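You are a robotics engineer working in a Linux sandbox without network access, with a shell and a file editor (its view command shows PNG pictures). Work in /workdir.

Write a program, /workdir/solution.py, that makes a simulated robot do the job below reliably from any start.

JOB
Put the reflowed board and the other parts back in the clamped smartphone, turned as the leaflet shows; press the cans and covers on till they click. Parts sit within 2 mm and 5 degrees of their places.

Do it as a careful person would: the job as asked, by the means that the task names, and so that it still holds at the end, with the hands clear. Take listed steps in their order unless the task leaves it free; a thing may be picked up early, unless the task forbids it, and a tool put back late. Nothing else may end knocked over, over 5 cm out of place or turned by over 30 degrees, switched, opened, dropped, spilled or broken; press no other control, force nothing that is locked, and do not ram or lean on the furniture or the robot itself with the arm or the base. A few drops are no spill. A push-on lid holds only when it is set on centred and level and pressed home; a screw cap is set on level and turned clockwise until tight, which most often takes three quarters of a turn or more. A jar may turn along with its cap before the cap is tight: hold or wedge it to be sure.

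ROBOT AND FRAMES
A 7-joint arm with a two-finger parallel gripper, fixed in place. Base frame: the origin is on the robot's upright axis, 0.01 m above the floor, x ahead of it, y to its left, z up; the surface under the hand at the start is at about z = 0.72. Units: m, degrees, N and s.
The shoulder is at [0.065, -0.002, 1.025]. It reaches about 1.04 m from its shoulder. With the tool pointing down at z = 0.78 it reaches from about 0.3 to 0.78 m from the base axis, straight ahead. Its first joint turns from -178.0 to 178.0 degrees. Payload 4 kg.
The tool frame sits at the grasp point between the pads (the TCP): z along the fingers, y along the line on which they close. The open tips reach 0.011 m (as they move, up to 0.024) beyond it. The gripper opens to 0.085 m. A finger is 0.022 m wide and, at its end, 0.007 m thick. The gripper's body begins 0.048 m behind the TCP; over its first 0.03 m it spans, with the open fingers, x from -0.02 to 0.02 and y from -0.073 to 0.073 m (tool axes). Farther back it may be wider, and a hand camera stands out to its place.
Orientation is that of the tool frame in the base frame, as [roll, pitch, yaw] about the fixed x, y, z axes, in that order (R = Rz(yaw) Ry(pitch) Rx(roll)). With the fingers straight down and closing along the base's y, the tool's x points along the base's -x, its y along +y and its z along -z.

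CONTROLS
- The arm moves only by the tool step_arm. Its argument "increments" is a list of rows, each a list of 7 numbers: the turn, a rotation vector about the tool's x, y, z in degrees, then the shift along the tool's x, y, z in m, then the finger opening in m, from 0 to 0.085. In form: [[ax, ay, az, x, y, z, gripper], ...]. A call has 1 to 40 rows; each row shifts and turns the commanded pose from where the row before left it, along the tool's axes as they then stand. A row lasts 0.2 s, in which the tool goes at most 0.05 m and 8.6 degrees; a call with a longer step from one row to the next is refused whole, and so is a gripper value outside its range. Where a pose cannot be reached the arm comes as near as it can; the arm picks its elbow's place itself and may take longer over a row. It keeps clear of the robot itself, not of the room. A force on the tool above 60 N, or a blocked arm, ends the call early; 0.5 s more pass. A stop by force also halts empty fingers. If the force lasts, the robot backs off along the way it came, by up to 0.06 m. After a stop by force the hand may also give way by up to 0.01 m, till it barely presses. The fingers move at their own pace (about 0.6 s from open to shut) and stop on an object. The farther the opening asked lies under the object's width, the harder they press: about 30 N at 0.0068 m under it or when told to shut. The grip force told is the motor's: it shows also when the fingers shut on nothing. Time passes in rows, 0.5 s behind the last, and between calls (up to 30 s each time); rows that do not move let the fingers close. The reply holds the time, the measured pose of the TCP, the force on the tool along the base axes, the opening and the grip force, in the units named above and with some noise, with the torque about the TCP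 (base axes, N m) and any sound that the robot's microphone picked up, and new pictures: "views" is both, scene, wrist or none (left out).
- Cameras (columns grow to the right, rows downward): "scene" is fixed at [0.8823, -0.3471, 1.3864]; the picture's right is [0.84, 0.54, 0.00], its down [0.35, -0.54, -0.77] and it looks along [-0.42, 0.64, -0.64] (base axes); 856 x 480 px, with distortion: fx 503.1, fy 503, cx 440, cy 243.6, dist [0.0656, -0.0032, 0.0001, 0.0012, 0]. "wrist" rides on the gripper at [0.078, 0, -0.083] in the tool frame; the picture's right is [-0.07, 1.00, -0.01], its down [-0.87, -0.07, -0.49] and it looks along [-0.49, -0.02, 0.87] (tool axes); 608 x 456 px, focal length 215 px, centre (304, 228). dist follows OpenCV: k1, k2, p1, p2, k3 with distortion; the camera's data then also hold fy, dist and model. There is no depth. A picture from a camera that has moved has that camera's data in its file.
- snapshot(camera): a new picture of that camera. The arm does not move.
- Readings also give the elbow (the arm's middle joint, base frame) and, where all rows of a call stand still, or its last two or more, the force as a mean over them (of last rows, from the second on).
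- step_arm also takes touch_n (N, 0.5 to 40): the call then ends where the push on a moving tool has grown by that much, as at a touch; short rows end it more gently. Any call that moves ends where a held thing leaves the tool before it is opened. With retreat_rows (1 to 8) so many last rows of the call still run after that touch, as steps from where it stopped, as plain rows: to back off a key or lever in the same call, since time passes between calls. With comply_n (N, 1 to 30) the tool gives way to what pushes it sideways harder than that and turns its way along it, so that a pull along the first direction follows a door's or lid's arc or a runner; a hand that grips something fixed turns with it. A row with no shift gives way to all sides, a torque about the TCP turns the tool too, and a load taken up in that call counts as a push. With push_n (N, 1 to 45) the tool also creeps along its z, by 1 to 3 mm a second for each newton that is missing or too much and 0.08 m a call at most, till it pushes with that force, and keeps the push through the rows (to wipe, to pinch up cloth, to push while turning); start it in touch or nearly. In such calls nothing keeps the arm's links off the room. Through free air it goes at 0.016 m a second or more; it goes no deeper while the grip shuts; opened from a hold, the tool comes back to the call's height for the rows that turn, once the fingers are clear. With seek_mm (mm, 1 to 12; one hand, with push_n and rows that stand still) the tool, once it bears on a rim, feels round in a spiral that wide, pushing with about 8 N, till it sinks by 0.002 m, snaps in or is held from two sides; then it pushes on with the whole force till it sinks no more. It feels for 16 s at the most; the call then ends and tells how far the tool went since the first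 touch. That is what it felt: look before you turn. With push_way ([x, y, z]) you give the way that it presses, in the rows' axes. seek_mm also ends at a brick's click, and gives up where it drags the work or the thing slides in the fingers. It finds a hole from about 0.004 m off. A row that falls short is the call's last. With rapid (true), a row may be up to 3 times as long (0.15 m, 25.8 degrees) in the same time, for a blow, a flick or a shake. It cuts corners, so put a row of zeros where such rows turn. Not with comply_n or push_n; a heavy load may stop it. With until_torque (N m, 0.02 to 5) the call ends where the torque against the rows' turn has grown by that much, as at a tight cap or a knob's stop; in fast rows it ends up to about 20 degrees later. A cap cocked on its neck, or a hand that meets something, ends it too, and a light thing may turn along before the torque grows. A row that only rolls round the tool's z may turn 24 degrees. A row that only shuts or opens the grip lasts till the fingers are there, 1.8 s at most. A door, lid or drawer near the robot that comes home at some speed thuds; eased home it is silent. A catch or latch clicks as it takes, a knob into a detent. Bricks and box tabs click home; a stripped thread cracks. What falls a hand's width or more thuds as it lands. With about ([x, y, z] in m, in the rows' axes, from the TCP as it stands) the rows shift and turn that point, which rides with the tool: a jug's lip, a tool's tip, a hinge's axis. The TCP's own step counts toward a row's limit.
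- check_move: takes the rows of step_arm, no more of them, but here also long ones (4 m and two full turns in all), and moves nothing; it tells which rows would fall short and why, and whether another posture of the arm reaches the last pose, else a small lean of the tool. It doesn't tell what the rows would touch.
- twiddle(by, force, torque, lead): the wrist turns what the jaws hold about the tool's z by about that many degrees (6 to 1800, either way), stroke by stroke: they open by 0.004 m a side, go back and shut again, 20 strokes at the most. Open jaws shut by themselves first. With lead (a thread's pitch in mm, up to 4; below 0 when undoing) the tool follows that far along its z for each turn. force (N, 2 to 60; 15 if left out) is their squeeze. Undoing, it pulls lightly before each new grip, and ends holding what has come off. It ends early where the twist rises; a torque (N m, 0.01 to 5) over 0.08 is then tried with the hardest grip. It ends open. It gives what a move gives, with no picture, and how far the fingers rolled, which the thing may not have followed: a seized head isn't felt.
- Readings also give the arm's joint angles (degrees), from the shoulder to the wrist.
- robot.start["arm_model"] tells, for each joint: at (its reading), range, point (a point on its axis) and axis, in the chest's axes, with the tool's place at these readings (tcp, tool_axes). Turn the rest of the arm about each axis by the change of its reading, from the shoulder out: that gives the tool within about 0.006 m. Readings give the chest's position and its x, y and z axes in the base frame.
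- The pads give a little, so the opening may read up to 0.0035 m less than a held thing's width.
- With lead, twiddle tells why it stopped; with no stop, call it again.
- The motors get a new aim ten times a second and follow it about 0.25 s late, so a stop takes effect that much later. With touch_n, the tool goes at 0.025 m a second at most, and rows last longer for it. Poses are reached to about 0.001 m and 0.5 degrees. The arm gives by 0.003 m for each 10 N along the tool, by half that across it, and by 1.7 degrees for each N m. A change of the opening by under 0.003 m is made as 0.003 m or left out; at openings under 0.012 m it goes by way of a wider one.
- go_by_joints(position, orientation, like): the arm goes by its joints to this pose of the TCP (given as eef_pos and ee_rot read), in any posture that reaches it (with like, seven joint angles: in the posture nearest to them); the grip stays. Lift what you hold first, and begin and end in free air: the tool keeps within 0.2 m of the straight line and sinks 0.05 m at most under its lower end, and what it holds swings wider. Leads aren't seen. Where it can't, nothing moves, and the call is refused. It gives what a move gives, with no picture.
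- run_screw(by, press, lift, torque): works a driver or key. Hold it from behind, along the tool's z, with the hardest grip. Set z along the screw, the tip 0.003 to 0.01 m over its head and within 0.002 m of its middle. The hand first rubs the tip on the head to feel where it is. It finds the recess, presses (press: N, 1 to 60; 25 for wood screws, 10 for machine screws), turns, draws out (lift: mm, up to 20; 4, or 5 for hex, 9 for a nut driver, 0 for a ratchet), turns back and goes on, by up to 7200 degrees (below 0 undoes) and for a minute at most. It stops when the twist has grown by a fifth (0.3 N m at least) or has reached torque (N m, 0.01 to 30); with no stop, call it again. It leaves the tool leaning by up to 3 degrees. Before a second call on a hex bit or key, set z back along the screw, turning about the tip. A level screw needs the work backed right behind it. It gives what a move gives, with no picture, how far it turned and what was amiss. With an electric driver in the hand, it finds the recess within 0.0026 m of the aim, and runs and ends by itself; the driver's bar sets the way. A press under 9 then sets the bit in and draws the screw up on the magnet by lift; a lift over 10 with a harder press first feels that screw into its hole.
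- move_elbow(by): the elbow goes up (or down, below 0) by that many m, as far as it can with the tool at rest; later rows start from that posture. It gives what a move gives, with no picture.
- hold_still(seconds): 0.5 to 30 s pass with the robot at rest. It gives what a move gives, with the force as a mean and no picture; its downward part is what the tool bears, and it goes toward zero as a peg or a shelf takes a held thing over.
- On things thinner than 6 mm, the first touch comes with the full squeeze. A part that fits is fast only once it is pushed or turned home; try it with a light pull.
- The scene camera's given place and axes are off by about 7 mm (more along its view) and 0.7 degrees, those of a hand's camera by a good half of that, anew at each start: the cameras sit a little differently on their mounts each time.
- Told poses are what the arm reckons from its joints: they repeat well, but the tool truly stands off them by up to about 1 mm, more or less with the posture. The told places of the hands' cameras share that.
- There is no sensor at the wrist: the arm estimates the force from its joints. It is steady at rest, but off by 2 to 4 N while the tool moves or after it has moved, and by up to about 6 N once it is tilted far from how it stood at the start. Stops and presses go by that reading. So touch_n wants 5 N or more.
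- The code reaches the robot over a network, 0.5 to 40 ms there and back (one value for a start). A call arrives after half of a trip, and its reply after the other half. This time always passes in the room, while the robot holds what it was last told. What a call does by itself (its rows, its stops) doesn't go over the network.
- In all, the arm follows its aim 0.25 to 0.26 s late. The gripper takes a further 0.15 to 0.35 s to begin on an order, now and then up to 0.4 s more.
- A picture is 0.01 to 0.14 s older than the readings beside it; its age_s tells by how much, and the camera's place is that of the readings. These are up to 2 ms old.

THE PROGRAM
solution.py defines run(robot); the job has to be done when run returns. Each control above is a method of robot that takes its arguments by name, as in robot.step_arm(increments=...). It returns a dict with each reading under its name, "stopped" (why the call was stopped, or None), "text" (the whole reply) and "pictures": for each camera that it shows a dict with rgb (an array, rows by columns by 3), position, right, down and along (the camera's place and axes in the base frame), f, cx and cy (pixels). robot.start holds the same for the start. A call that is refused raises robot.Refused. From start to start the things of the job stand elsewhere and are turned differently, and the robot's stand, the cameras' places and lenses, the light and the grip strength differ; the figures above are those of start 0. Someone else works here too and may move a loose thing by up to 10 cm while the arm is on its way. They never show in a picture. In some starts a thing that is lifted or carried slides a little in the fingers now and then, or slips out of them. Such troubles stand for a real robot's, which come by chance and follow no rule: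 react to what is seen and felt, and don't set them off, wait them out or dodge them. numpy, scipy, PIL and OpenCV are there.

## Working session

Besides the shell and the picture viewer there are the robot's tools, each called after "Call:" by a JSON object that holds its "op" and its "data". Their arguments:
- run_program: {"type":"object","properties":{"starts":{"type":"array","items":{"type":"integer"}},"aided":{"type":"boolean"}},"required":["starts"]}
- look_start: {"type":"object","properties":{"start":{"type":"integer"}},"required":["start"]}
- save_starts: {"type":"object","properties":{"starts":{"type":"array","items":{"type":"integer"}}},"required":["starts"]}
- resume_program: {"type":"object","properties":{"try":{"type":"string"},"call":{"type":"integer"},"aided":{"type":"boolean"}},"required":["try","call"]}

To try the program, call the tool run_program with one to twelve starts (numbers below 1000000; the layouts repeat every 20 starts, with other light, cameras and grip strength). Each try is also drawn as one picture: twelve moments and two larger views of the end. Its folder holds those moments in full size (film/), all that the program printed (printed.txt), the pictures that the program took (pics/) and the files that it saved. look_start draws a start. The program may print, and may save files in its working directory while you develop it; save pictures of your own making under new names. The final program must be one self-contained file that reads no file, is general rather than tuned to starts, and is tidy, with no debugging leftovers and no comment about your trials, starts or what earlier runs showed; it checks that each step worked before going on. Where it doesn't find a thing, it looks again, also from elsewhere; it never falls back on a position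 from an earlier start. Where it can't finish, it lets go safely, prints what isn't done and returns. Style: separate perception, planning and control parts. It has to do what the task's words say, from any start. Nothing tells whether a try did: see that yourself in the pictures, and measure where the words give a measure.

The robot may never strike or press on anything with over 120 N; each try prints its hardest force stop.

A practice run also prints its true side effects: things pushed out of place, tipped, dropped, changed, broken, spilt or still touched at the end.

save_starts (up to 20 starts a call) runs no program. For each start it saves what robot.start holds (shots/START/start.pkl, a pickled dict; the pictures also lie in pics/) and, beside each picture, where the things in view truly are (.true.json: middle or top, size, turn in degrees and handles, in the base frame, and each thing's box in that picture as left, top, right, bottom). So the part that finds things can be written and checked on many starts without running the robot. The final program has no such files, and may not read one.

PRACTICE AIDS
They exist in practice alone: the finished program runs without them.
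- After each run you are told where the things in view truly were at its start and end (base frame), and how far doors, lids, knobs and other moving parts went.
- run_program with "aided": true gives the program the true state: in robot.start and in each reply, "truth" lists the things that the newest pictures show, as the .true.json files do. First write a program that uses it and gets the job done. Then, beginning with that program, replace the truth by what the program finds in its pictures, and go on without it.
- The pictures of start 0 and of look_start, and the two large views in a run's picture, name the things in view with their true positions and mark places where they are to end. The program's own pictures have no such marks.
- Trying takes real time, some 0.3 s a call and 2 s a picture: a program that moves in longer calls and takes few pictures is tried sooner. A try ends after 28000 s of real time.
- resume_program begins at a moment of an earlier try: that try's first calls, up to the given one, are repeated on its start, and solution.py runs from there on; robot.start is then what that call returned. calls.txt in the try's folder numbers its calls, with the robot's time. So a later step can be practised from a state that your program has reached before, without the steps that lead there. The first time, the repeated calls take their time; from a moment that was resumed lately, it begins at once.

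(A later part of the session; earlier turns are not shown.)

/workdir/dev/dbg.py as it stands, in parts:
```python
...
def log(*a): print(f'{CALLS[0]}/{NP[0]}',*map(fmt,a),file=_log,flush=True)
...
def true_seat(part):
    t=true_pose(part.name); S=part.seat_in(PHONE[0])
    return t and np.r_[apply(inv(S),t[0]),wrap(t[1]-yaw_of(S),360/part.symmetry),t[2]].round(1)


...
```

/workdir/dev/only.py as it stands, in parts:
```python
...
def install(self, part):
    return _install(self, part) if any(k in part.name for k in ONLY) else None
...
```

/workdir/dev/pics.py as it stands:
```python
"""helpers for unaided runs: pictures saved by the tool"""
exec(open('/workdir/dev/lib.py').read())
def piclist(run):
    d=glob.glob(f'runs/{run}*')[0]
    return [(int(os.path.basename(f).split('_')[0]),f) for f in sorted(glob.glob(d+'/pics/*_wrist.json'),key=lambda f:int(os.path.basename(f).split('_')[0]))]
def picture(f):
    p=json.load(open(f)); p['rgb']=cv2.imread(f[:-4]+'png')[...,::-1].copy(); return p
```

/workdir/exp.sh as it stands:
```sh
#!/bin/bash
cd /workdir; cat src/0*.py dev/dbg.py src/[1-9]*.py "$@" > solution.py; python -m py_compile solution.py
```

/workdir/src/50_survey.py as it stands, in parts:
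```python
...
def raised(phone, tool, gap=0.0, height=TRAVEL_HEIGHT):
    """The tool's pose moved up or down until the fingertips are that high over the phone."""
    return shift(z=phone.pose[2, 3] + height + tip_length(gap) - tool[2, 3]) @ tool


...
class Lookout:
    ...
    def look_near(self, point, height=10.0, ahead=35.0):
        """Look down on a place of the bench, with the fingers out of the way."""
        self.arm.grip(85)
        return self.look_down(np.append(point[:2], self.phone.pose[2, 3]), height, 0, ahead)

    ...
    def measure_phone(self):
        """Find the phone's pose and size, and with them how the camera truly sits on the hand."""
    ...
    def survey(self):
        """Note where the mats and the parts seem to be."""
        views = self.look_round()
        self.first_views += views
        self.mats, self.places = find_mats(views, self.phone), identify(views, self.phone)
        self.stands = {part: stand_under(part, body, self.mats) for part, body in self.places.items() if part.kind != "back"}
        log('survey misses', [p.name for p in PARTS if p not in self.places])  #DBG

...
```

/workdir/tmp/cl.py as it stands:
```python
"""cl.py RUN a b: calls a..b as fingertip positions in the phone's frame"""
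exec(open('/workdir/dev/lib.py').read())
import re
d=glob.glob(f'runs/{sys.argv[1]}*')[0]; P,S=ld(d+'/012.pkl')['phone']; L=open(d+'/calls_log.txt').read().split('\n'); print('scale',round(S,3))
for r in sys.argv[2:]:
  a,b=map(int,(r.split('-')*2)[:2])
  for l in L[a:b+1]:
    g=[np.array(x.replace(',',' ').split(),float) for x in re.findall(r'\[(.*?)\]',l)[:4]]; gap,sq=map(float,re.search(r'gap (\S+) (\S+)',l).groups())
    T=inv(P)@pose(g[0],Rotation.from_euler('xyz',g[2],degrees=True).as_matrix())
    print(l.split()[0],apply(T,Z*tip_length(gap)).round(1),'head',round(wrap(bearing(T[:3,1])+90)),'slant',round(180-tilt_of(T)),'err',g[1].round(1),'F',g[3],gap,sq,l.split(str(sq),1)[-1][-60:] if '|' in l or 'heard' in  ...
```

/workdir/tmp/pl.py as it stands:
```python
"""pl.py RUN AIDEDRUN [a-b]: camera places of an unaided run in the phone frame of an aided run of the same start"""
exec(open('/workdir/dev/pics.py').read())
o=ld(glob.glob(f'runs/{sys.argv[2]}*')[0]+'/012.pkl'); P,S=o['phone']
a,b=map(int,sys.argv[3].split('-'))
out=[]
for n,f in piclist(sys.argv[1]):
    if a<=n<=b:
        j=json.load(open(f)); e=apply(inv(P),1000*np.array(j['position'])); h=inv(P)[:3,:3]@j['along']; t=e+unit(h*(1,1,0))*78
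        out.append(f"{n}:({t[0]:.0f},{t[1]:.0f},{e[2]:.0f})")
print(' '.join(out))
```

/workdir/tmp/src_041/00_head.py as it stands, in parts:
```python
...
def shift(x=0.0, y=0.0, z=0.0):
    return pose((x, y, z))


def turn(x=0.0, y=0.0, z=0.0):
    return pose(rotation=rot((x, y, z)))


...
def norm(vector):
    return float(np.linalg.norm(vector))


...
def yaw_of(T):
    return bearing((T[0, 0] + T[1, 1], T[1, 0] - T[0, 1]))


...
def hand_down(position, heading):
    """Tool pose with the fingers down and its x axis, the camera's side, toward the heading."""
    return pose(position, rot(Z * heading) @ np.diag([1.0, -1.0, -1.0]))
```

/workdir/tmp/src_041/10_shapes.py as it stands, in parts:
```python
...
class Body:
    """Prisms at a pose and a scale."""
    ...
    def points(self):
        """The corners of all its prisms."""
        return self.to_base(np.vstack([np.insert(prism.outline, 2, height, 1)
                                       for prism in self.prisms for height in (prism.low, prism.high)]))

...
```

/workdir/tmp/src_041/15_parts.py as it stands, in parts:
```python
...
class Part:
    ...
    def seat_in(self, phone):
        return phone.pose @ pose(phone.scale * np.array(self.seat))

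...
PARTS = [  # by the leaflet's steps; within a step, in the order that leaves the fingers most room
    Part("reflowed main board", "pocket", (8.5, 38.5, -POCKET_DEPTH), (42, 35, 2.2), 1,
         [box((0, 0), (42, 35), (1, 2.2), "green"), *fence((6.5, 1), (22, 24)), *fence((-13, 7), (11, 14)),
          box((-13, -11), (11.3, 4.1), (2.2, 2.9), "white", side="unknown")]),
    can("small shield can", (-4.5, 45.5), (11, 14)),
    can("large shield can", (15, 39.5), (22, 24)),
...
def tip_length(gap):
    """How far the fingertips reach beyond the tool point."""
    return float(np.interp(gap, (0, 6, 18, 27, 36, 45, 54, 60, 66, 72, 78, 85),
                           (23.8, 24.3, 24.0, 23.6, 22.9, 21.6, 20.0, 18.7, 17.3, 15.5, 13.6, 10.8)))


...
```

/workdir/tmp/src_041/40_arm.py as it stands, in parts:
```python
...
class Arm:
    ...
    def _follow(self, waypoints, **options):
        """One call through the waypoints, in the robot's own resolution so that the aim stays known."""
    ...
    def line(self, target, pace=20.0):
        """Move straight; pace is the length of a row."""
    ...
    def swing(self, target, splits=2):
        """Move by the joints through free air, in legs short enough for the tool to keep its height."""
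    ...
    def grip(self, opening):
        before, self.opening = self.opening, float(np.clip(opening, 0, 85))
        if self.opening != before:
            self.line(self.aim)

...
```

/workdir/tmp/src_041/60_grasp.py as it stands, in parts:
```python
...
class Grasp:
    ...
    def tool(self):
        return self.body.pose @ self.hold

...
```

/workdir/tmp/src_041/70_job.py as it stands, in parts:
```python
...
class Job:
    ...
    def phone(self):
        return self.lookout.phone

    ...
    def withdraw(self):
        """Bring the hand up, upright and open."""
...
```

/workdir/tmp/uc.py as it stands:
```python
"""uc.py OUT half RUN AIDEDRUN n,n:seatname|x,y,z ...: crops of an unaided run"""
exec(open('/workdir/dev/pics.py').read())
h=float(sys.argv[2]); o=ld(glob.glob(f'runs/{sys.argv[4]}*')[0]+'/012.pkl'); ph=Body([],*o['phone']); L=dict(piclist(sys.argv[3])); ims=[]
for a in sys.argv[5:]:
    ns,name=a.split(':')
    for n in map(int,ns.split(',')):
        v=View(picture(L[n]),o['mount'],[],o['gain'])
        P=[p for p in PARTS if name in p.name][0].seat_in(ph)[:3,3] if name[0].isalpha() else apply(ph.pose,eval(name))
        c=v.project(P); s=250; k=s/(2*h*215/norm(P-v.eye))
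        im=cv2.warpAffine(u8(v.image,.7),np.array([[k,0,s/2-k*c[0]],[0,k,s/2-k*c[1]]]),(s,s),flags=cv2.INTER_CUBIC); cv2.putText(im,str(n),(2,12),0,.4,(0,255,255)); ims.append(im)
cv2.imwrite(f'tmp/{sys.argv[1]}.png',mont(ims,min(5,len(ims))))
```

```bash
cd /workdir && export OMP_NUM_THREADS=1; cat > tmp/ft.py <<'EOF'
import glob,re,numpy as np,collections
np.set_printoptions(suppress=True,precision=2,linewidth=200)
R=collections.defaultdict(list)
for f in sorted(glob.glob('runs/0[2-4]*/log.txt')):
    if int(f[5:8])<28: continue
    last=None
    for l in open(f):
        w=l.split()
        if len(w)<2: continue
        if w[1]=='=====': name=' '.join(w[2:-1])
        if w[1]=='inspect':
            g=re.findall(r'\[(.*?)\]',l); last=(np.array(w[2:5],float),np.array(g[0].split(),float),np.array(g[1].split(),float) if len(g)>1 else np.zeros(5))
        if w[1]=='felt' and last:
            R[name].append(np.r_[float(w[2]),last[1]])
            if abs(float(w[2]))>.6: print(f[5:-8],w[0],name,w[2],*last)
for n,r in R.items():
    r=np.array(r); ok=r[abs(r[:,0])<.6]; print(f'{n:20}',len(r),len(ok),'z mean %.2f sd %.2f max %.2f'%(ok[:,3].mean(),ok[:,3].std(),ok[:,3].max()),'xy p95 %.2f'%np.percentile(np.hypot(ok[:,1],ok[:,2]),95),'tilt p95 %.1f'%np.percentile(np.hypot(ok[:,4],ok[:,5]),95))
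EOF
python tmp/ft.py; python tmp/cl.py 033_start62 715-724 | cut -c1-200; grep -A8 "^720/" runs/033_start62/log.txt | cut -c1-200; grep -l "force" runs/0[2-4]*/log.txt
```

```text
028_start55 508/82 port board 0.867 [  0.69 167.     0.87] [-0.18  0.97  0.17  2.53 -0.54  4.18] [-0.3  1.2  0.1  2.3  8. ]
028_start56 407/107 selfie camera 6.801 [ 0.46 24.    0.83] [ 0.55  0.92 -0.03 -0.    0.    0.06] [-1.2 -0.2 -0.   4.2  0. ]
030_start68 1354/210 phone battery 3.565 [  0.92 156.     0.82] [-0.77  0.07  2.01 -0.51  1.69 -1.24] [ 0.1  0.8 -0.1  0.1  5. ]
030_start68 1496/224 phone battery 3.864 [  1.   175.     0.87] [ 0.43  0.23  2.62 -2.12  2.96  0.35] [ 0.1  0.8 -0.1  0.1  5. ]
030_start68 1524/226 phone battery 3.464 [  1.   176.     0.88] [ 0.21  0.41  2.48 -1.9   2.85 -0.07] [ 0.1  0.8 -0.1  0.1  5. ]
030_start68 1600/234 phone battery 3.364 [  0.99 175.     0.89] [ 0.28  0.42  2.82 -1.64  2.69  0.1 ] [ 0.1  0.8 -0.1  0.1  4. ]
030_start68 1629/236 phone battery 3.265 [  0.99 176.     0.86] [ 0.23  0.47  2.71 -1.42  2.5   0.  ] [ 0.1  0.8 -0.1  0.1  4. ]
030_start68 1684/242 phone battery 3.065 [  0.99 176.     0.88] [ 0.23  0.43  2.29 -1.44  2.37  0.01] [ 0.1  0.8 -0.1  0.1  4. ]
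030_start68 1713/244 phone battery 2.864 [  0.99 176.     0.89] [ 0.27  0.45  2.88 -1.43  2.38  0.02] [ 0.1  0.8 -0.1  0.1  4. ]
030_start68 1743/246 phone battery 2.864 [  0.99 176.     0.89] [ 0.22  0.37  2.15 -1.77  2.23  0.03] [ 0.1  0.8 -0.1  0.1  4. ]
030_start68 1776/250 phone battery 2.665 [  0.96 189.     0.89] [-0.11  0.16  2.81 -1.09  3.5   0.65] [-0.9  0.8 -0.1  1.1  4. ]
030_start68 1806/252 phone battery 2.664 [  0.99 176.     0.89] [ 0.25  0.47  2.26 -1.32  2.16  0.04] [ 0.1  0.8 -0.1  0.1  4. ]
030_start68 1836/254 phone battery 2.565 [  1.   176.     0.88] [ 0.26  0.42  2.13 -1.32  2.26  0.01] [ 0.1  0.8 -0.1  0.1  4. ]
030_start68 1866/256 phone battery 2.564 [  1.   176.     0.87] [ 0.23  0.42  1.94 -1.29  2.21 -0.03] [ 0.1  0.8 -0.1  0.1  4. ]
030_start68 1899/260 phone battery 2.564 [  1.   186.     0.88] [-0.13  0.43  2.54 -1.31  3.36 -0.1 ] [-0.9  0.8 -0.1  0.1  4. ]
030_start68 1929/262 phone battery 2.564 [  0.98 176.     0.89] [ 0.3   0.46  2.4  -1.36  2.29  0.07] [ 0.1  0.8 -0.1  0.1  4. ]
030_start68 1959/264 phone battery 2.665 [  1.   175.     0.88] [ 0.33  0.4   2.45 -1.53  2.32  0.07] [ 0.1  0.8 -0.1  0.1  4. ]
030_start68 1989/266 phone battery 2.665 [  0.99 176.     0.88] [-0.54  0.41  2.32 -1.16  2.25 -0.03] [-0.9  0.8 -0.1  0.1  4. ]
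030_start68 2023/270 phone battery 2.565 [  0.99 179.     0.89] [ 0.16  0.48  2.95 -1.04  3.29 -0.2 ] [ 0.1  0.8 -0.1  0.1  4. ]
030_start68 2053/272 phone battery 2.764 [  0.97 176.     0.88] [ 0.12  0.51  2.7  -1.13  2.26 -0.07] [ 0.1  0.8 -0.1  0.1  4. ]
030_start68 2083/274 phone battery 2.664 [  0.98 176.     0.89] [ 0.28  0.49  2.48 -0.91  2.31  0.04] [ 0.1  0.8 -0.1  0.1  4. ]
030_start68 2113/276 phone battery 2.664 [  0.99 175.     0.89] [ 0.17  0.31  2.26 -1.26  2.25  0.34] [ 0.1  0.8 -0.1  0.1  4. ]
030_start68 2147/280 phone battery 2.964 [  1.   169.     0.89] [ 0.12  0.41  2.1  -1.36  3.05  0.  ] [ 0.1  0.8 -0.1  0.1  4. ]
030_start68 2177/282 phone battery 2.664 [  1.   176.     0.88] [-0.02  0.6   2.43 -1.22  2.16 -0.49] [-0.9  0.8 -0.1 -0.9  4. ]
030_start68 2207/284 phone battery 2.365 [  0.95 176.     0.89] [-0.32  0.57  2.66 -0.89  2.31 -0.23] [-0.9  0.8 -0.1  0.1  4. ]
030_start68 2237/286 phone battery 2.664 [  0.99 176.     0.89] [ 0.01  0.59  2.6  -1.11  2.29 -0.38] [ 0.1  0.8 -0.1  0.1  4. ]
030_start68 2271/290 phone battery 2.664 [  1.   177.     0.87] [ 0.24  0.47  2.61 -1.17  3.25 -0.24] [ 0.1  0.8 -0.1  0.1  4. ]
030_start68 2301/292 phone battery 2.664 [  0.98 176.     0.88] [ 0.22  0.45  2.57 -1.18  2.27  0.05] [ 0.1  0.8 -0.1  0.1  4. ]
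030_start68 2331/294 phone battery 2.664 [  0.98 176.     0.88] [ 0.26  0.44  2.07 -1.11  2.23  0.08] [ 0.1  0.8 -0.1  0.1  4. ]
030_start68 2361/296 phone battery 2.764 [  1.   176.     0.87] [ 0.24  0.4   2.2  -1.43  2.31  0.03] [ 0.1  0.8 -0.1  0.1  4. ]
030_start68 2395/300 phone battery 2.564 [  0.99 184.     0.89] [ 0.15  0.53  2.83 -1.07  3.61 -0.32] [ 0.1  0.8 -0.1  0.1  4. ]
030_start68 2425/302 phone battery 2.764 [  0.99 175.     0.89] [ 0.33  0.42  2.17 -1.28  2.32  0.03] [ 0.1  0.8 -0.1  0.1  4. ]
030_start68 2455/304 phone battery 2.564 [  1.   176.     0.89] [ 0.2   0.4   2.24 -0.99  2.36  0.13] [ 0.1  0.8 -0.1  0.1  4. ]
030_start68 2485/306 phone battery 2.764 [  0.99 176.     0.89] [ 0.13  0.46  2.37 -1.01  2.38  0.07] [ 0.1  0.8 -0.1  0.1  4. ]
030_start68 2519/310 phone battery 2.564 [  1.   169.     0.88] [ 0.37  0.41  2.34 -1.28  3.17 -0.05] [ 0.1  0.8 -0.1  0.1  4. ]
030_start68 2549/312 phone battery 2.665 [  0.98 176.     0.89] [ 0.25  0.46  2.52 -1.11  2.21  0.11] [ 0.1  0.8 -0.1  0.1  4. ]
030_start68 2579/314 phone battery 2.764 [  0.97 177.     0.88] [-0.1   0.42  2.43 -0.9   2.39  0.15] [ 0.1  0.8 -0.1  0.1  4. ]
030_start68 2609/316 phone battery 2.365 [  0.95 177.     0.88] [ 0.03  0.51  2.89 -0.78  2.47 -0.08] [ 0.1  0.8 -0.1  0.1  4. ]
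035_start91 513/80 audio jack -0.616 [ 1.   53.    0.97] [-0.22  0.22 -0.13 -0.07 -0.57  1.  ] [ 0.2 -0.1 -0.4 -0.1  0. ]
035_start96 94/22 reflowed main board 1.115 [  0.9  908.     0.74] [ 0.46 -0.97  1.19 -3.98  0.39  2.57] [ 0.6 -0.8 -0.   2.2  3. ]
038_start76 1155/208 phone battery 3.322 [  0.91 168.     0.88] [-0.48  0.24  0.06 -0.44 -0.19 -0.54] [-0.5 -0.3  0.  -0.9  4. ]
038_start76 1182/210 phone battery 3.222 [  0.86 168.     0.88] [ 0.03  0.55  0.56 -0.06 -0.08 -0.24] [ 0.2  0.3  0.  -0.9  4. ]
038_start76 1210/212 phone battery 2.822 [  0.92 168.     0.86] [ 0.09  0.34  0.34 -0.27 -0.08 -0.24] [0.2 0.3 0.  0.1 4. ]
038_start76 1238/214 phone battery 2.622 [  0.86 168.     0.88] [ 0.25  0.75  0.53  0.07 -0.04  0.03] [0.2 0.3 0.  0.1 4. ]
038_start76 1270/218 phone battery 2.822 [  0.97 176.     0.88] [ 0.3  -0.48  2.37 -3.18  0.84  0.12] [ 0.2 -1.1  0.   0.1  4. ]
038_start76 1300/220 phone battery 2.722 [  0.86 168.     0.88] [ 0.29  0.2   0.78  0.14 -0.19  0.2 ] [0.2 0.3 0.  0.1 4. ]
038_start76 1328/222 phone battery 2.721 [  0.93 168.     0.88] [ 0.09 -0.05  0.08 -0.43 -0.23 -0.22] [-0.5 -0.3  0.   0.1  4. ]
038_start76 1356/224 phone battery 2.722 [  0.9  168.     0.87] [ 0.45 -0.    0.42 -0.21 -0.05  0.61] [ 0.9 -0.4  0.   0.1  4. ]
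038_start76 1388/228 phone battery 2.422 [  0.83 176.     0.87] [ 0.45  0.81  2.53 -2.58 -0.22  0.22] [0.2 0.3 0.  0.1 4. ]
038_start76 1418/230 phone battery 2.621 [  0.91 168.     0.87] [ 0.33  0.31  0.26 -0.23 -0.28  0.43] [0.2 0.3 0.  0.1 4. ]
038_start76 1446/232 phone battery 2.621 [  0.91 168.     0.87] [ 0.26  0.29  0.27 -0.32 -0.14  0.12] [0.2 0.3 0.  0.1 4. ]
038_start76 1474/234 phone battery 2.622 [  0.95 168.     0.87] [ 0.23 -0.18  0.37 -0.27 -0.45  0.09] [-0.5 -0.3  0.   0.1  4. ]
038_start76 1506/238 phone battery 2.622 [  0.98 176.     0.87] [ 0.32 -0.26  1.97 -3.33 -0.22 -0.06] [-0.5 -0.3  0.   0.1  4. ]
038_start76 1535/240 phone battery 2.622 [  0.91 168.     0.88] [ 0.28  0.34  0.29 -0.24 -0.2   0.14] [0.2 0.3 0.  0.1 4. ]
038_start76 1563/242 phone battery 2.722 [  0.84 168.     0.88] [ 0.38  0.28  0.64 -0.02 -0.24  0.28] [0.2 0.3 0.  0.1 4. ]
038_start76 1591/244 phone battery 2.521 [  0.93 168.     0.88] [ 0.29 -0.22  0.18 -0.32 -0.22  0.11] [ 0.2 -1.1  0.   0.1  4. ]
038_start76 1623/248 phone battery 2.722 [  0.91 176.     0.88] [ 0.29  0.25  2.3  -2.94 -0.31  0.11] [0.2 0.3 0.  0.1 4. ]
038_start76 1653/250 phone battery 2.722 [  0.9  168.     0.87] [ 0.3   0.39  0.39 -0.17 -0.29  0.34] [0.2 0.3 0.  0.1 4. ]
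038_start76 1681/252 phone battery 2.622 [  0.91 168.     0.86] [ 0.32  0.49  0.21 -0.26 -0.24  0.2 ] [0.2 0.3 0.  0.1 4. ]
038_start76 1709/254 phone battery 2.722 [  0.9  168.     0.87] [ 0.26  0.38  0.52 -0.17 -0.18  0.05] [0.2 0.3 0.  0.1 4. ]
038_start76 1741/258 phone battery 2.522 [  0.99 176.     0.85] [ 0.1  -0.2   1.8  -3.24 -0.22  0.17] [-0.5 -0.3  0.   0.1  4. ]
038_start76 1770/260 phone battery 2.722 [  0.98 168.     0.88] [ 0.2  -0.16  0.53 -0.09 -0.45  0.06] [ 0.2 -1.1  0.   0.1  4. ]
038_start76 1798/262 phone battery 2.822 [  0.96 154.     0.87] [ 0.16 -0.35  0.74  0.18  0.21 -0.18] [ 0.2 -1.1  0.   0.1  4. ]
038_start76 1826/264 phone battery 2.621 [  0.91 168.     0.87] [ 0.28  0.1   0.2  -0.17 -0.16  0.08] [0.2 0.3 0.  0.1 4. ]
038_start76 1858/268 phone battery 2.722 [  1.   176.     0.88] [ 0.42 -0.42  1.81 -3.34 -0.03  0.13] [ 0.2 -1.1  0.   0.1  4. ]
038_start76 1887/270 phone battery 2.522 [  0.94 174.     0.88] [ 0.25 -0.27  0.86  0.15  0.21  0.08] [ 0.2 -1.1  0.   0.1  4. ]
038_start76 1915/272 phone battery 2.722 [  0.88 168.     0.88] [ 0.31  0.66  0.41 -0.02 -0.19  0.08] [0.2 0.3 0.  0.1 4. ]
038_start76 1943/274 phone battery 2.822 [  0.87 168.     0.88] [ 0.23  0.36  0.58  0.04 -0.16  0.21] [0.2 0.3 0.  0.1 4. ]
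038_start76 1975/278 phone battery 2.722 [  0.96 176.     0.88] [ 0.39  0.45  1.93 -2.99 -0.08  0.21] [0.2 0.3 0.  0.1 4. ]
038_start76 2005/280 phone battery 2.522 [  0.79 175.     0.88] [ 0.02 -0.92  1.03  0.08 -0.08 -0.25] [ 0.2 -1.1  0.   0.1  4. ]
038_start76 2033/282 phone battery 2.622 [  0.84 168.     0.87] [ 0.06  0.45  0.79  0.17 -0.01 -0.3 ] [ 0.2  0.3  0.  -0.9  4. ]
038_start76 2061/284 phone battery 2.422 [  0.91 168.     0.88] [ 0.56  0.12  0.26 -0.24 -0.18  0.99] [0.2 0.3 0.  1.1 4. ]
038_start76 2093/288 phone battery 2.822 [  0.92 176.     0.86] [ 0.6   0.25  2.06 -2.98 -0.23  0.63] [0.2 0.3 0.  0.1 4. ]
038_start76 2123/290 phone battery 2.822 [  0.84 168.     0.88] [ 0.43  0.31  0.97  0.19 -0.24  0.5 ] [0.2 0.3 0.  0.1 4. ]
038_start76 2152/292 phone battery 2.622 [  0.88 168.     0.87] [ 0.36  0.2   0.6   0.04 -0.17  0.31] [0.2 0.3 0.  0.1 4. ]
038_start76 2180/294 phone battery 2.722 [  0.86 168.     0.87] [ 0.28  0.65  0.6  -0.04 -0.19  0.11] [0.2 0.3 0.  0.1 4. ]
038_start76 2212/298 phone battery 2.822 [  0.98 131.     0.88] [ 0.39 -0.71  2.02 -3.04  0.15  0.26] [ 0.2 -1.1  0.   0.1  4. ]
038_start76 2241/300 phone battery 2.722 [  0.85 168.     0.85] [ 0.73  0.25  0.41 -0.02 -0.19  0.65] [0.2 0.3 0.  0.1 4. ]
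038_start76 2269/302 phone battery 2.621 [  0.91 168.     0.88] [ 0.34  0.04  0.05 -0.29 -0.27  0.24] [0.2 0.3 0.  0.1 4. ]
038_start76 2297/304 phone battery 2.722 [  0.89 168.     0.87] [ 0.24  0.66  0.36 -0.05 -0.14  0.11] [0.2 0.3 0.  0.1 4. ]
038_start76 2329/308 phone battery 2.722 [  0.99 176.     0.88] [ 0.56  0.03  1.96 -3.27 -0.47  0.64] [0.2 0.3 0.  0.1 4. ]
038_start76 2359/310 phone battery 2.622 [  0.97 175.     0.86] [ 0.25 -0.27  0.6  -0.33 -0.17  0.1 ] [ 0.2 -1.1  0.   0.1  4. ]
038_start76 2387/312 phone battery 2.722 [  0.85 168.     0.88] [ 0.47  0.43  0.56  0.01 -0.11  0.37] [0.2 0.3 0.  0.1 4. ]
038_start76 2415/314 phone battery 2.522 [  0.95 153.     0.87] [-0.14 -0.29  0.7  -0.11 -0.71 -0.61] [-0.5 -0.3  0.  -0.9  4. ]
038_start76 2447/318 phone battery 2.622 [  0.99 175.     0.87] [ 0.41 -0.32  1.57 -3.3   0.08  0.35] [ 0.9 -0.4  0.   0.1  4. ]
038_start76 2476/320 phone battery 2.521 [  0.89 168.     0.87] [ 0.32 -0.02  0.26 -0.2  -0.3   0.5 ] [0.2 0.3 0.  0.1 4. ]
038_start76 2504/322 phone battery 2.522 [  0.84 168.     0.88] [ 0.44  0.18  0.64  0.1  -0.12  0.5 ] [0.2 0.3 0.  0.1 4. ]
038_start76 2532/324 phone battery 2.722 [  0.91 171.     0.87] [-0.07 -0.15  1.02  0.27  0.15  0.19] [ 0.2 -1.1  0.   0.1  4. ]
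041_start100 374/62 selfie camera -0.726 [ 0.42 24.    0.84] [ 0.57  0.27 -0.01 -0.    0.    0.18] [-0.1  0.2 -0.5 -0.2  0. ]
041_start108 746/134 loudspeaker -0.71 [  0.95 124.     0.91] [-0.5   0.25 -0.34 -0.9   2.08 -0.68] [-0.6  0.1 -0.7 -1.   0. ]
041_start109 569/96 selfie camera -0.714 [ 0.21 24.    0.86] [ 0.39 -0.54  0.   -0.    0.    0.03] [ 1.5  0.5 -0.1 -0.1  0. ]
043_start121 549/86 coin motor -0.737 [  0.69 126.     0.93] [-0.02  1.12 -0.63  4.86 -1.94 -0.24] [-0.4 -0.  -0.9 -3.6  0. ]
043_start121 593/92 loudspeaker -0.636 [  0.86 107.     0.98] [ 0.15  0.22 -0.71 -0.3  -2.81 -0.67] [-0.6 -0.4 -0.9  0.4  0. ]
reflowed main board  56 55 z mean 0.57 sd 0.30 max 1.30 xy p95 0.48 tilt p95 1.4
wide camera          53 53 z mean 0.05 sd 0.36 max 1.00 xy p95 0.53 tilt p95 4.2
macro camera         54 54 z mean 0.01 sd 0.38 max 1.13 xy p95 0.57 tilt p95 3.8
main camera          53 53 z mean 0.13 sd 0.44 max 1.07 xy p95 0.67 tilt p95 2.9
selfie camera        56 53 z mean -0.02 sd 0.01 max 0.01 xy p95 1.10 tilt p95 0.0
earpiece             54 54 z mean 0.10 sd 0.37 max 0.90 xy p95 0.66 tilt p95 3.9
port board           48 47 z mean -0.45 sd 0.38 max 0.66 xy p95 0.67 tilt p95 3.9
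audio jack           49 48 z mean 0.09 sd 0.41 max 1.38 xy p95 0.74 tilt p95 2.8
coin motor           52 51 z mean -0.16 sd 0.35 max 0.57 xy p95 0.74 tilt p95 4.4
loudspeaker          51 49 z mean 0.30 sd 0.45 max 1.47 xy p95 0.66 tilt p95 4.1
phone battery        134 50 z mean 0.28 sd 0.33 max 1.15 xy p95 0.68 tilt p95 1.0
scale 1.031
715 [-22.9  60.   27.8] head 180 slant 0 err [46.  37.4 -0.3] F [-1.2  2.2 -1. ] 85.3 0.1 
716 [-22.7  59.9  15. ] head 180 slant 0 err [-0.2 -0.5 -0.1] F [-1.   2.1 -0.9] 0.0 25.0 
717 [-22.8  60.2   8.7] head 180 slant 0 err [-0.1 -0.3 -0.1] F [-0.2  3.  -0.3] 0.0 24.6 
718 [-22.5  60.1   7.5] head 180 slant 0 err [ 0.1 -0.6  0.2] F [-1.1  3.  -0.5] 0.0 25.5 
719 [-22.7  60.2   6.3] head 180 slant 0 err [-0.  -0.4  0.5] F [-0.1  3.4 -0.8] 0.0 25.1 
720 [-22.5  61.1   5.2] head 180 slant 0 err [0.8 0.  0.9] F [-1.7  2.9 -1. ] 0.0 0.0 
721 [-23.   61.1   4.9] head 180 slant 0 err [-0.3  0.4 -0.1] F [-1.9  2.5 -1.2] 1.9 0.0 
722 [-24.4  61.2  10.9] head 180 slant 0 err [-0.8  1.1  0. ] F [-1.7  1.9 -2.4] 1.9 0.0 
723 [-23.9  61.5  14.9] head 180 slant 0 err [-0.2  0.9 -0.2] F [-1.8  2.5 -1.7] 1.9 0.1 
724 [-23.9  61.4  27.9] head 180 slant 0 err [-0.3  0.8 -0.4] F [-1.8  2.5 -1.7] 85.3 0.1 
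720/98   ! stopped in row 1: the force on the tool passed its limit at 60 N (the readings are from after the stop); the commanded pose is now the measured one
720/98 TROUBLE the arm was stopped (stopped in row 1: the force on the tool passed its limit at 60 N (the readings are from after the stop); the commanded pose is now the measured one)
721/98 opened 1.9 0 [-1.9 2.5 -1.2]
724/98 ===== main camera 70.134
728/100 search [0.78 0.83 248 0.89 0.34 0.86] [0.5 -0.2 0 0.4 1.3 0]
732/102   phone 0.789 1458 [-0.21 0.28 0 -0 -0 -0.07]
732/102 inspect 0.836 250 0.908 [-0.34 0.17 -0.54 2.2 0.96 -0.24] true [-0.8 -0.2 -0.6 -0.4 0]
740/102 felt -0.213
742/102 ===== selfie camera 73.474
744/103 recognise selfie camera [0.45 1 32 0.79 0.78 0.56] [0.3 -0.8 -0.2 -0.2 0.1 0]
runs/026_start43/log.txt
runs/026_start45/log.txt
runs/033_start62/log.txt
runs/035_start87/log.txt
runs/037_start56/log.txt
runs/038_start79/log.txt
runs/039_start85/log.txt
```

```bash
cd /workdir && cat dev/only.py; cat > dev/touchtest.py <<'EOF'


def run(robot):
    job = Job(robot); arm, lookout = job.arm, job.lookout
    lookout.measure_phone(); lookout.survey()
    parts = [p for p in PARTS if p.name in ('macro camera', 'main camera', 'selfie camera', 'coin motor')]
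    for p in parts: job.install(p)
    rng = np.random.default_rng(int(time.time())); N = collections.Counter(); S = collections.Counter()
    for rnd in range(4):
        for p in list(parts):
            seat = p.seat_in(job.phone); top = Body(p.prisms, seat, job.phone.scale).points[:, 2].max()
            for mode in 'ABC':
                if p not in parts: break
                base = hand_down(np.append(seat[:2, 3], top), yaw_of(job.phone.pose) + 180)
                def at(z):
                    return shift(z=z) @ base @ shift(dx, dy + 3.7 * (mode == 'B')) @ turn(y=4 * (mode == 'C')) @ shift(z=-tip_length(0))
                dx = dy = 0
                arm.swing(raised(job.phone, at(0))); arm.grip(0); arm.line(at(4), pace=5)
                for k in range(16):
                    W = []
                    for j in range(3):
                        dx, dy = rng.uniform(-.6, .6, 2); u = rng.uniform(-.6, .6)
                        W += [shift(z=4) @ W[-1]] if W else []
                        W += [at(1.5 + u)] * 3 + [at(u)] * 4 + [at(u - 1.5)] * 3
                    W.append(shift(z=5) @ W[-1])
                    try:
                        arm._follow(W); N[p.name, mode] += 3
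                    except Trouble as t:
                        S[p.name, mode] += 1; log('SPIKE', p.name, mode, arm.tool[2, 3] - at(0)[2, 3]); break
                job.withdraw(); lookout.look_near(seat[:3, 3]); off = true_seat(p)
                if norm(off[:3]) > 2 or off[4] > 3:
                    log('OUT', p.name, mode, off); parts.remove(p)
    for k in sorted(N): print(k, N[k], S[k])
EOF
./exp.sh dev/touchtest.py
```

```text
# only some parts
_install = Job.install
def install(self, part):
    return _install(self, part) if any(k in part.name for k in ONLY) else None
Job.install = install
ONLY = ('back',)
```

Call:
{"op": "run_program", "data": {"starts": [126,62], "aided": true}}

```text
start 126: the program ran to its end; ended at 4952 s after 1054 calls; force stops 3, the hardest at 60 N; side effects: none; picture: runs/044_start126/film.png
truly, at the start (base frame, m): reflowed main board middle [0.454, 0.564, 0.75], turned -35.0 degrees; main camera middle [0.448, 0.505, 0.751], turned -56.0 degrees; wide camera middle [0.403, 0.526, 0.751], turned -180.0 degrees; macro camera middle [0.357, 0.55, 0.751], turned -34.0 degrees; selfie camera middle [0.333, 0.502, 0.75], turned 165.0 degrees; earpiece middle [0.291, 0.524, 0.75], turned -10.0 degrees; audio jack middle [0.377, 0.48, 0.75], turned 60.0 degrees; loudspeaker middle [0.42, 0.461, 0.75], turned -9.0 degrees; port board middle [0.39, 0.404, 0.75], turned 1.0 degrees; phone battery middle [0.668, 0.276, 0.751], turned 155.0 degrees; card tray middle [0.532, 0.159, 0.749], turned -45.0 degrees; large shield can middle [0.405, 0.592, 0.748], turned 155.0 degrees; small shield can middle [0.35, 0.62, 0.748], turned 52.0 degrees; board cover middle [0.601, 0.209, 0.748], turned -61.0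 degrees; lower cover middle [0.307, 0.442, 0.748], turned 154.0 degrees; back cover middle [0.684, 0.136, 0.747], turned 146.0 degrees
truly, at the end (base frame, m): main camera middle [0.569, 0.397, 0.765], turned -47.0 degrees; wide camera middle [0.404, 0.525, 0.751], turned 180.0 degrees; macro camera middle [0.55, 0.379, 0.765], turned -46.0 degrees; earpiece middle [0.293, 0.523, 0.75], turned -10.0 degrees; coin motor middle [0.507, 0.296, 0.764], turned 119.0 degrees; audio jack middle [0.378, 0.479, 0.75], turned 59.0 degrees; port board middle [0.39, 0.403, 0.75], turned 1.0 degrees; phone battery middle [0.668, 0.276, 0.751], turned 155.0 degrees; card tray middle [0.532, 0.159, 0.749], turned -45.0 degrees; large shield can middle [0.407, 0.591, 0.748], turned 154.0 degrees; small shield can middle [0.352, 0.618, 0.748], turned 51.0 degrees; board cover middle [0.601, 0.209, 0.748], turned -61.0 degrees; lower cover middle [0.308, 0.441, 0.748], turned 154.0 degrees; back cover middle [0.684, 0.136, 0.747], turned 146.0 degrees; blue parts board middle [0.647, 0.184, 0.742], turned -44.0 degrees; blue parts board middle [0.365, 0.507, 0.742], turned -27.0 degrees
('coin motor', 'A') 192 0
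('coin motor', 'B') 192 0
('coin motor', 'C') 192 0
('macro camera', 'A') 153 1
('macro camera', 'B') 192 0
('macro camera', 'C') 144 2
('main camera', 'A') 192 0
('main camera', 'B') 192 0
('main camera', 'C') 192 0
('selfie camera', 'A') 48 0

start 62: the program ran to its end; ended at 5336 s after 1125 calls; force stops 8, the hardest at 60 N; side effects: none; picture: runs/044_start62/film.png
truly, at the start (base frame, m): reflowed main board middle [0.468, 0.378, 0.752], turned -25.0 degrees; main camera middle [0.437, 0.313, 0.753], turned 131.0 degrees; wide camera middle [0.401, 0.349, 0.753], turned -32.0 degrees; macro camera middle [0.364, 0.383, 0.753], turned -63.0 degrees; selfie camera middle [0.322, 0.417, 0.752], turned 108.0 degrees; earpiece middle [0.286, 0.371, 0.752], turned -31.0 degrees; coin motor middle [0.325, 0.338, 0.752], turned -39.0 degrees; audio jack middle [0.365, 0.305, 0.752], turned 47.0 degrees; loudspeaker middle [0.41, 0.269, 0.752], turned -60.0 degrees; port board middle [0.355, 0.222, 0.752], turned 137.0 degrees; phone battery middle [0.741, 0.09, 0.752], turned 118.0 degrees; card tray middle [0.58, -0.003, 0.751], turned -73.0 degrees; large shield can middle [0.421, 0.413, 0.75], turned -33.0 degrees; small shield can middle [0.371, 0.454, 0.75], turned 54.0 degrees; board cover middle [0.656, 0.043, 0.749], turned 117.0 degrees; lower cover middle [0.287, 0.283, 0.749], turned 142.0 degrees
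truly, at the end (base frame, m): reflowed main board middle [0.468, 0.378, 0.752], turned -25.0 degrees; main camera middle [0.596, 0.253, 0.769], turned 132.0 degrees; macro camera middle [0.575, 0.234, 0.767], turned -51.0 degrees; coin motor middle [0.524, 0.153, 0.766], turned -66.0 degrees; audio jack middle [0.365, 0.305, 0.752], turned 47.0 degrees; loudspeaker middle [0.41, 0.269, 0.752], turned -60.0 degrees; port board middle [0.355, 0.222, 0.752], turned 137.0 degrees; phone battery middle [0.741, 0.09, 0.752], turned 118.0 degrees; card tray middle [0.58, -0.003, 0.751], turned -73.0 degrees; small shield can middle [0.371, 0.454, 0.75], turned 54.0 degrees; board cover middle [0.656, 0.043, 0.749], turned 117.0 degrees; lower cover middle [0.287, 0.283, 0.749], turned 142.0 degrees; back cover middle [0.617, -0.122, 0.745], turned 10.0 degrees; blue parts board middle [0.358, 0.337, 0.743], turned -39.0 degrees; blue parts board middle [0.7, 0.003, 0.743], turned -58.0 degrees; leaflet middle [0.696, 0.472, 0.861], turned -52.0 degrees
('coin motor', 'A') 192 0
('coin motor', 'B') 186 1
('coin motor', 'C') 192 0
('macro camera', 'A') 192 0
('macro camera', 'B') 192 0
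('macro camera', 'C') 111 2
('main camera', 'A') 96 0
('main camera', 'B') 96 0
('main camera', 'C') 72 1
('selfie camera', 'A') 138 2
('selfie camera', 'B') 192 0
('selfie camera', 'C') 123 2
```

```bash
cd /workdir; grep -h "SPIKE\|OUT" runs/044*/log.txt | cut -c1-120; grep -h "  !" runs/044*/log.txt | cut -c1-70 | head -20; cat src/20_view.py src/22_search.py
```

```text
283/42 SPIKE macro camera C 0.597
379/47 OUT selfie camera A [0.1 0.1 -0.6 30.8 23]
510/52 SPIKE macro camera C 0.0972
866/68 SPIKE macro camera A 0.539
282/42 SPIKE macro camera C 0.0469
365/46 SPIKE selfie camera A -0.182
405/48 SPIKE selfie camera C 0.476
605/57 SPIKE main camera C 1.425
609/58 OUT main camera C [-1.6 0.4 -0.6 2.6 10]
719/62 SPIKE coin motor B 0.0366
798/66 SPIKE macro camera C 0.647
1021/76 SPIKE selfie camera A -0.182
1052/78 SPIKE selfie camera C -0.024
283/42   ! stopped in row 33: the force on the tool passed its limit a
510/52   ! stopped in row 33: the force on the tool passed its limit a
866/68   ! stopped in row 20: the force on the tool passed its limit a
282/42   ! stopped in row 23: the force on the tool passed its limit a
365/46   ! stopped in row 9: the force on the tool passed its limit at
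405/48   ! stopped in row 33: the force on the tool passed its limit a
605/57   ! stopped in row 12: the force on the tool passed its limit a
719/62   ! stopped in row 23: the force on the tool passed its limit a
798/66   ! stopped in row 23: the force on the tool passed its limit a
1021/76   ! stopped in row 33: the force on the tool passed its limit 
1052/78   ! stopped in row 12: the force on the tool passed its limit 
# =============================================================================================
# Perception: pictures
# =============================================================================================

def white_balance(picture):
    """Gains that bring the palest large surface, the bench, to a standard grey."""
    colours = picture["rgb"][::4, ::4].reshape(-1, 3).astype(np.float32)
    paleness = colours.min(1)
    return 180 / np.maximum(np.median(colours[paleness >= np.percentile(paleness, 75)], axis=0), 10)


def tones(colours):
    """Log brightness, and hue and saturation as one complex number."""
    red, green, blue = np.moveaxis(np.log(np.maximum(colours, 0) + 20), -1, 0)
    return (red + green + blue) / 3, (red - green) / 2 ** 0.5 + 1j * (red + green - 2 * blue) / 6 ** 0.5


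def likeness(seen, expected):
    """How well tones suit the expected colours, from 0 to 1."""
    brightness, colour = tones(expected.astype(np.float32))
    miss = (seen[1] - colour) * np.exp(-1j * np.angle(colour))
    return np.exp(-0.5 * (((seen[0] - brightness) / 0.45) ** 2 + (miss.real / (0.15 + 0.3 * abs(colour))) ** 2
                          + (miss.imag / (0.15 + 0.1 * abs(colour))) ** 2))


class View:
    """A picture with the place of its camera; mount is the camera's true pose in its told one."""

    def __init__(self, picture, mount=np.eye(4), blockers=(), gain=1.0):
        axes = np.array([picture["right"], picture["down"], picture["along"]]).T
        self.told = pose(1000 * np.array(picture["position"]), Rotation.from_matrix(axes).as_matrix())
        self.pose = self.told @ mount
        self.focal = np.array([picture["f"], picture.get("fy", picture["f"])])
        self.middle = np.array([picture["cx"], picture["cy"]]) - 0.5
        self.image = (gain * picture["rgb"]).astype(np.float32)
        if "dist" in picture:
            matrix = np.vstack([np.column_stack([np.diag(self.focal), self.middle]), Z])
            self.image = cv2.undistort(self.image, matrix, np.array(picture["dist"]))
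        self.blockers = list(blockers)

    @property
    def eye(self):
        return self.pose[:3, 3]

    def project(self, points, camera=None):
        local = apply(inv(self.pose if camera is None else camera), points)
        return self.middle + self.focal * local[..., :2] / np.maximum(local[..., 2:], 1.0)

    def rays(self, pixels):
        return unit(np.insert((pixels - self.middle) / self.focal, 2, 1.0, -1)) @ self.pose[:3, :3].T

    def shows(self, pixels, margin=4):
        return np.all((pixels > margin) & (pixels < np.array(self.image.shape[1::-1]) - margin), axis=-1)

    def sample(self, pixels):
        """Colours at a two-dimensional array of pixel places."""
        return cv2.remap(self.image, pixels.astype(np.float32), None, cv2.INTER_CUBIC, borderMode=cv2.BORDER_REPLICATE)

    def clear(self):
        """For every fourth row and column, whether the blockers leave it free."""
        grid = 4.0 * np.dstack(np.meshgrid(*map(range, self.image[::4, ::4].shape[1::-1])))
        depths = [body.cast(self.eye, self.rays(grid.reshape(-1, 2)))[0].reshape(grid.shape[:2]) for body in self.blockers]
        return np.isinf([np.full(grid.shape[:2], np.inf), *depths]).all(0).astype(np.uint8)


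# =============================================================================================
# Perception: searching a picture for a thing
# =============================================================================================

def from_above(bodies, points):
    """Height and paint of what lies uppermost at each point."""
    origin = np.append(points[:, :2].mean(0), 1e6)
    rays = unit(points - origin)
    depth, paint, _ = cast(bodies, origin, rays)
    return origin[2] + depth * rays[:, 2], paint


def scattered(points, count):
    """Numbers of that many points which lie far apart."""
    chosen, distance = [], np.linalg.norm(points - points.sum(0) / max(len(points), 1), axis=1) + 1e3
    for _ in range(min(count, len(points))):
        chosen.append(distance.argmax())
        distance = np.minimum(distance, np.linalg.norm(points - points[chosen[-1]], axis=1))
    return chosen


class Pattern:
    """How a thing looks from above: some points in each of its paints, and some on its edges."""

    def __init__(self, prisms, symmetry, lie=np.eye(4)):
        self.lie, body = lie, [Body(prisms, lie)]
        self.radius = np.linalg.norm(body[0].points[:, :2], axis=1).max()
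        self.step = float(np.clip(self.radius / 18, 0.6, 2.0))
        turns = int(np.ceil(2 * np.pi * self.radius / (2.5 * self.step) / symmetry))
        self.yaws = np.arange(turns) * 360 / symmetry / turns

        side = np.arange(-self.radius, self.radius, self.step / 3)
        grid = np.dstack(np.meshgrid(side, side, 0)).reshape(-1, 3)
        heights, paints = from_above(body, grid)
        self.level = np.median(heights[paints != UNKNOWN])
        self.patches = {}
        for paint in set(paints) - {UNKNOWN}:
            depth = cv2.distanceTransform((paints == paint).reshape(len(side), -1).astype(np.uint8), cv2.DIST_L2, 3).ravel()
            if depth.max() > 3.5 and paint != PAINT["lens"]:
                inner = grid[depth > min(0.45 * depth.max(), 6)]
                self.patches[paint] = inner[scattered(inner, 16)]

        points, tangents = map(np.vstack, zip(*[prism.rim(self.step) for prism in prisms]))
        points, normals = apply(lie, points) * (1, 1, 0), np.cross(tangents @ lie[:3, :3].T, Z)
        paints = [from_above(body, points + way * normals)[1] for way in (-1.4 * self.step, -0.05, 0.05, 1.4 * self.step)]
        clean = np.flatnonzero((paints[0] == paints[1]) & (paints[1] != paints[2]) & (paints[2] == paints[3]))
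        clean = clean[scattered(points[clean], 40)]
        self.points, self.facings = points[clean], np.degrees(np.arctan2(normals[clean, 1], normals[clean, 0]))
        self.ring = np.insert(disc((0, 0), 2 * self.radius + 8, (0, 0), "unknown").outline, 2, 0, 1)


class Chart:
    """A view redrawn from straight above, true to scale at one height."""

    def __init__(self, view, centre, radius, step):
        self.side = step * np.arange(-int(radius / step), int(radius / step) + 1)
        pixels = view.project(centre + np.dstack(np.meshgrid(self.side, self.side, 0))).astype(np.float32)
        self.seen = cv2.erode(cv2.remap(view.clear, pixels / 4, None, cv2.INTER_NEAREST), np.ones((3, 3)))
        blur = max(0.1, 0.4 * step * view.focal[0] / max(view.eye[2] - centre[2], 50))
        image = cv2.remap(cv2.GaussianBlur(view.image, (0, 0), blur), pixels, None, cv2.INTER_LINEAR)
        sharpened = 1.7 * image - 0.7 * cv2.GaussianBlur(image, (0, 0), 2.5)  # colours bleed into small things
        self.tones = tones(np.stack([image, sharpened]))
        gx, gy = (cv2.Sobel(np.sqrt(np.maximum(image, 0) + 10), -1, *order, scale=1 / 8) for order in ((1, 0), (0, 1)))
        straight, slanted = (gx * gx - gy * gy).sum(2), (2 * gx * gy).sum(2)
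        self.edges = []
        for angle in np.arange(8) * np.pi / 4:
            strength = np.sqrt(np.maximum(straight * float(np.cos(angle)) + slanted * float(np.sin(angle))
                                          - 0.5 * np.hypot(straight, slanted), 0))
            self.edges.append(cv2.dilate(self.seen * strength / (strength + 0.4), np.ones((3, 3))))


@dataclass
class Sighting:
    score: float
    pose: np.ndarray
    view: View


def sight(view, pattern, centre, radius, scales, count=3, taken=()):
    """The likeliest poses of a thing whose foot is near the centre, and at its height.

    Places that lie in line with one of the taken bodies are left out.
    """
    top = np.add(centre, Z * pattern.level * np.mean(scales))
    border = int((pattern.radius + 4) * max(scales) / pattern.step) + 2
    chart = Chart(view, top, radius + (border + 1) * pattern.step, pattern.step)
    paints = {paint: chart.seen * likeness(chart.tones, COLOURS[paint]).max(0) for paint in pattern.patches}
    side = chart.side[border:-border]

    def mean_at(maps, points):
        total = np.zeros((len(side),) * 2, np.float32)
        for values, (column, row, _) in zip(maps, border + np.rint(points / pattern.step).astype(int)):
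            total += values[row:row + len(side), column:column + len(side)]
        return total / len(points)

    best, yaws = np.zeros((2, len(side), len(side)), np.float32)
    for yaw, scale in itertools.product(pattern.yaws, scales):
        R = scale * rot(-Z * yaw)
        score = mean_at([chart.edges[i] for i in np.rint((pattern.facings + yaw) / 22.5).astype(int) % 8], pattern.points @ R)
        colour = np.prod([mean_at(itertools.repeat(paints[paint]), points @ R) for paint, points in pattern.patches.items()], 0)
        score *= colour ** (1 / len(paints))
        if list(paints) == [BLACK]:  # unlike a shadow, a black thing ends on all sides
            score *= (1 - mean_at(itertools.repeat(paints[BLACK]), pattern.ring)) ** 3
        yaws[score > best] = yaw
        best = np.maximum(best, score)

    sightings, smooth = [], cv2.GaussianBlur(best, (0, 0), 0.8)
    for body in taken:
        rays = body.points - view.eye
        points = (view.eye + rays * (top[2] - view.eye[2]) / rays[:, 2:] - centre)[:, :2]
        hull = cv2.convexHull(np.rint((points - side[0]) / pattern.step).astype(np.int32))
        cv2.fillConvexPoly(smooth, hull, 0)
        cv2.polylines(smooth, [hull], True, 0, int(4 / pattern.step))
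    for _ in range(count):
        column, row = cv2.minMaxLoc(smooth)[3]
        T = pose(np.add(centre, (side[column], side[row], 0)), rot(Z * yaws[row, column]))
        sightings.append(Sighting(float(best[row, column] * (smooth[row, column] > 0)), T @ pattern.lie, view))
        cv2.circle(smooth, (column, row), border // 2, 0, -1)
    return sightings
```

```bash
cd /workdir && export OMP_NUM_THREADS=1; python tmp/pl.py 042_start121 043_start121 66-3000 | tr ' ' '\n' | awk -F: '{d=$1-p; p=$1; if (d>3) {if (n>3) printf "..x%d ", n; printf "\n%s ", $0; n=1} else {n++; if (n<=3) printf "%s ", $0}}' | cut -c1-90 | head -70
```

```text
68:(-150,-27,116) 71:(-166,73,113) 73:(-193,20,113) 
90:(11,54,121) 
104:(11,39,123) 106:(11,-21,123) 
120:(-261,-24,116) 122:(-303,-32,113) 124:(-302,28,113) 
141:(-7,42,123) 
155:(-4,42,122) 157:(-64,42,122) 
171:(-205,-26,116) 173:(-185,40,113) 175:(-244,34,113) 
191:(14,41,122) 
205:(14,41,122) 207:(74,41,123) 
224:(-181,-83,116) 226:(-163,-31,113) 228:(-222,-24,112) 
243:(-23,46,123) 
256:(-23,46,123) 258:(37,46,122) 
271:(-224,-82,116) 273:(-273,-93,113) 275:(-265,-34,113) 
289:(-20,24,123) 
302:(-19,31,122) 304:(-20,-28,122) 
317:(-133,-86,116) 319:(-164,-79,113) 321:(-167,-18,113) 
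336:(-19,66,123) 
350:(-19,59,123) 352:(-20,-1,123) 
365:(-271,-80,116) 367:(-311,-83,113) 369:(-315,-23,113) 
382:(3,66,123) 
396:(3,61,123) 398:(3,2,123) 
411:(-173,-135,116) 413:(-157,-77,113) 415:(-217,-77,113) 
429:(16,63,123) 
441:(16,63,123) 443:(75,64,123) 445:(20,48,118) ..x6 
471:(16,64,123) 473:(76,64,123) 
501:(16,63,123) 503:(76,64,123) 
532:(16,64,122) 534:(76,63,122) 
547:(-136,-194,116) 549:(-163,-181,113) 551:(-181,-124,113) 
564:(-8,-42,123) 
578:(-7,-55,123) 580:(-7,-116,123) 
592:(-268,-127,116) 594:(-281,-126,113) 596:(-315,-77,113) 
613:(-306,-89,117) 615:(-269,-128,117) 617:(-137,29,173) ..x10 
653:(-309,-85,118) 655:(-272,-124,118) 657:(-138,30,172) ..x10 
684:(-293,-65,118) 686:(-258,-107,118) 689:(-137,29,173) ..x64 
850:(-308,-85,118) 852:(-270,-125,118) 854:(-138,30,172) ..x10 
897:(-291,-104,117) 899:(-253,-144,118) 901:(-138,30,172) ..x34 
978:(-317,-62,118) 980:(-281,-102,118) 982:(-137,30,173) ..x22 
1054:(-284,-75,118) 1056:(-248,-117,118) 1058:(-138,29,173) ..x10 
1112:(-170,23,118) 1114:(-144,-26,118) 1116:(-67,-3,118) ..x24 
1196:(-174,22,118) 1198:(-149,-27,118) 1200:(-130,7,113) ..x4 
1217:(-27,-54,123) 
1230:(-27,-56,123) 1232:(33,-55,123) 
1244:(-220,-133,117) 1246:(-208,-91,113) 1248:(-267,-78,113) 
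1261:(7,-54,124) 
1275:(7,-54,123) 1277:(67,-55,123) 
1289:(-132,-136,117) 1291:(-115,-60,113) 1293:(-173,-76,113) 
1306:(21,-54,123) 
1319:(21,-53,122) 1321:(80,-54,123) 
1333:(117,15,116) 1335:(110,14,113) 1337:(116,74,113) 
1351:(3,-12,118) 
1365:(2,-12,122) 1367:(3,-73,123) 
1379:(-207,-193,115) 1381:(-197,-141,113) 1383:(-257,-141,113) 
1397:(-5,-54,123) 
1409:(-5,-54,123) 1411:(55,-55,122) 
1426:(124,-94,116) 1428:(182,-22,113) 1430:(123,-23,113) 
1445:(8,41,122) 
1457:(8,40,122) 1459:(68,40,123) 
1473:(129,-167,116) 1475:(90,-107,113) 1477:(150,-97,113) 
1491:(11,-21,122) 
1522:(374,-114,137) 1524:(406,-24,113) 1526:(388,-81,113) 
1544:(3,1,117) 
1557:(3,1,123) 1559:(3,-59,123) 
```

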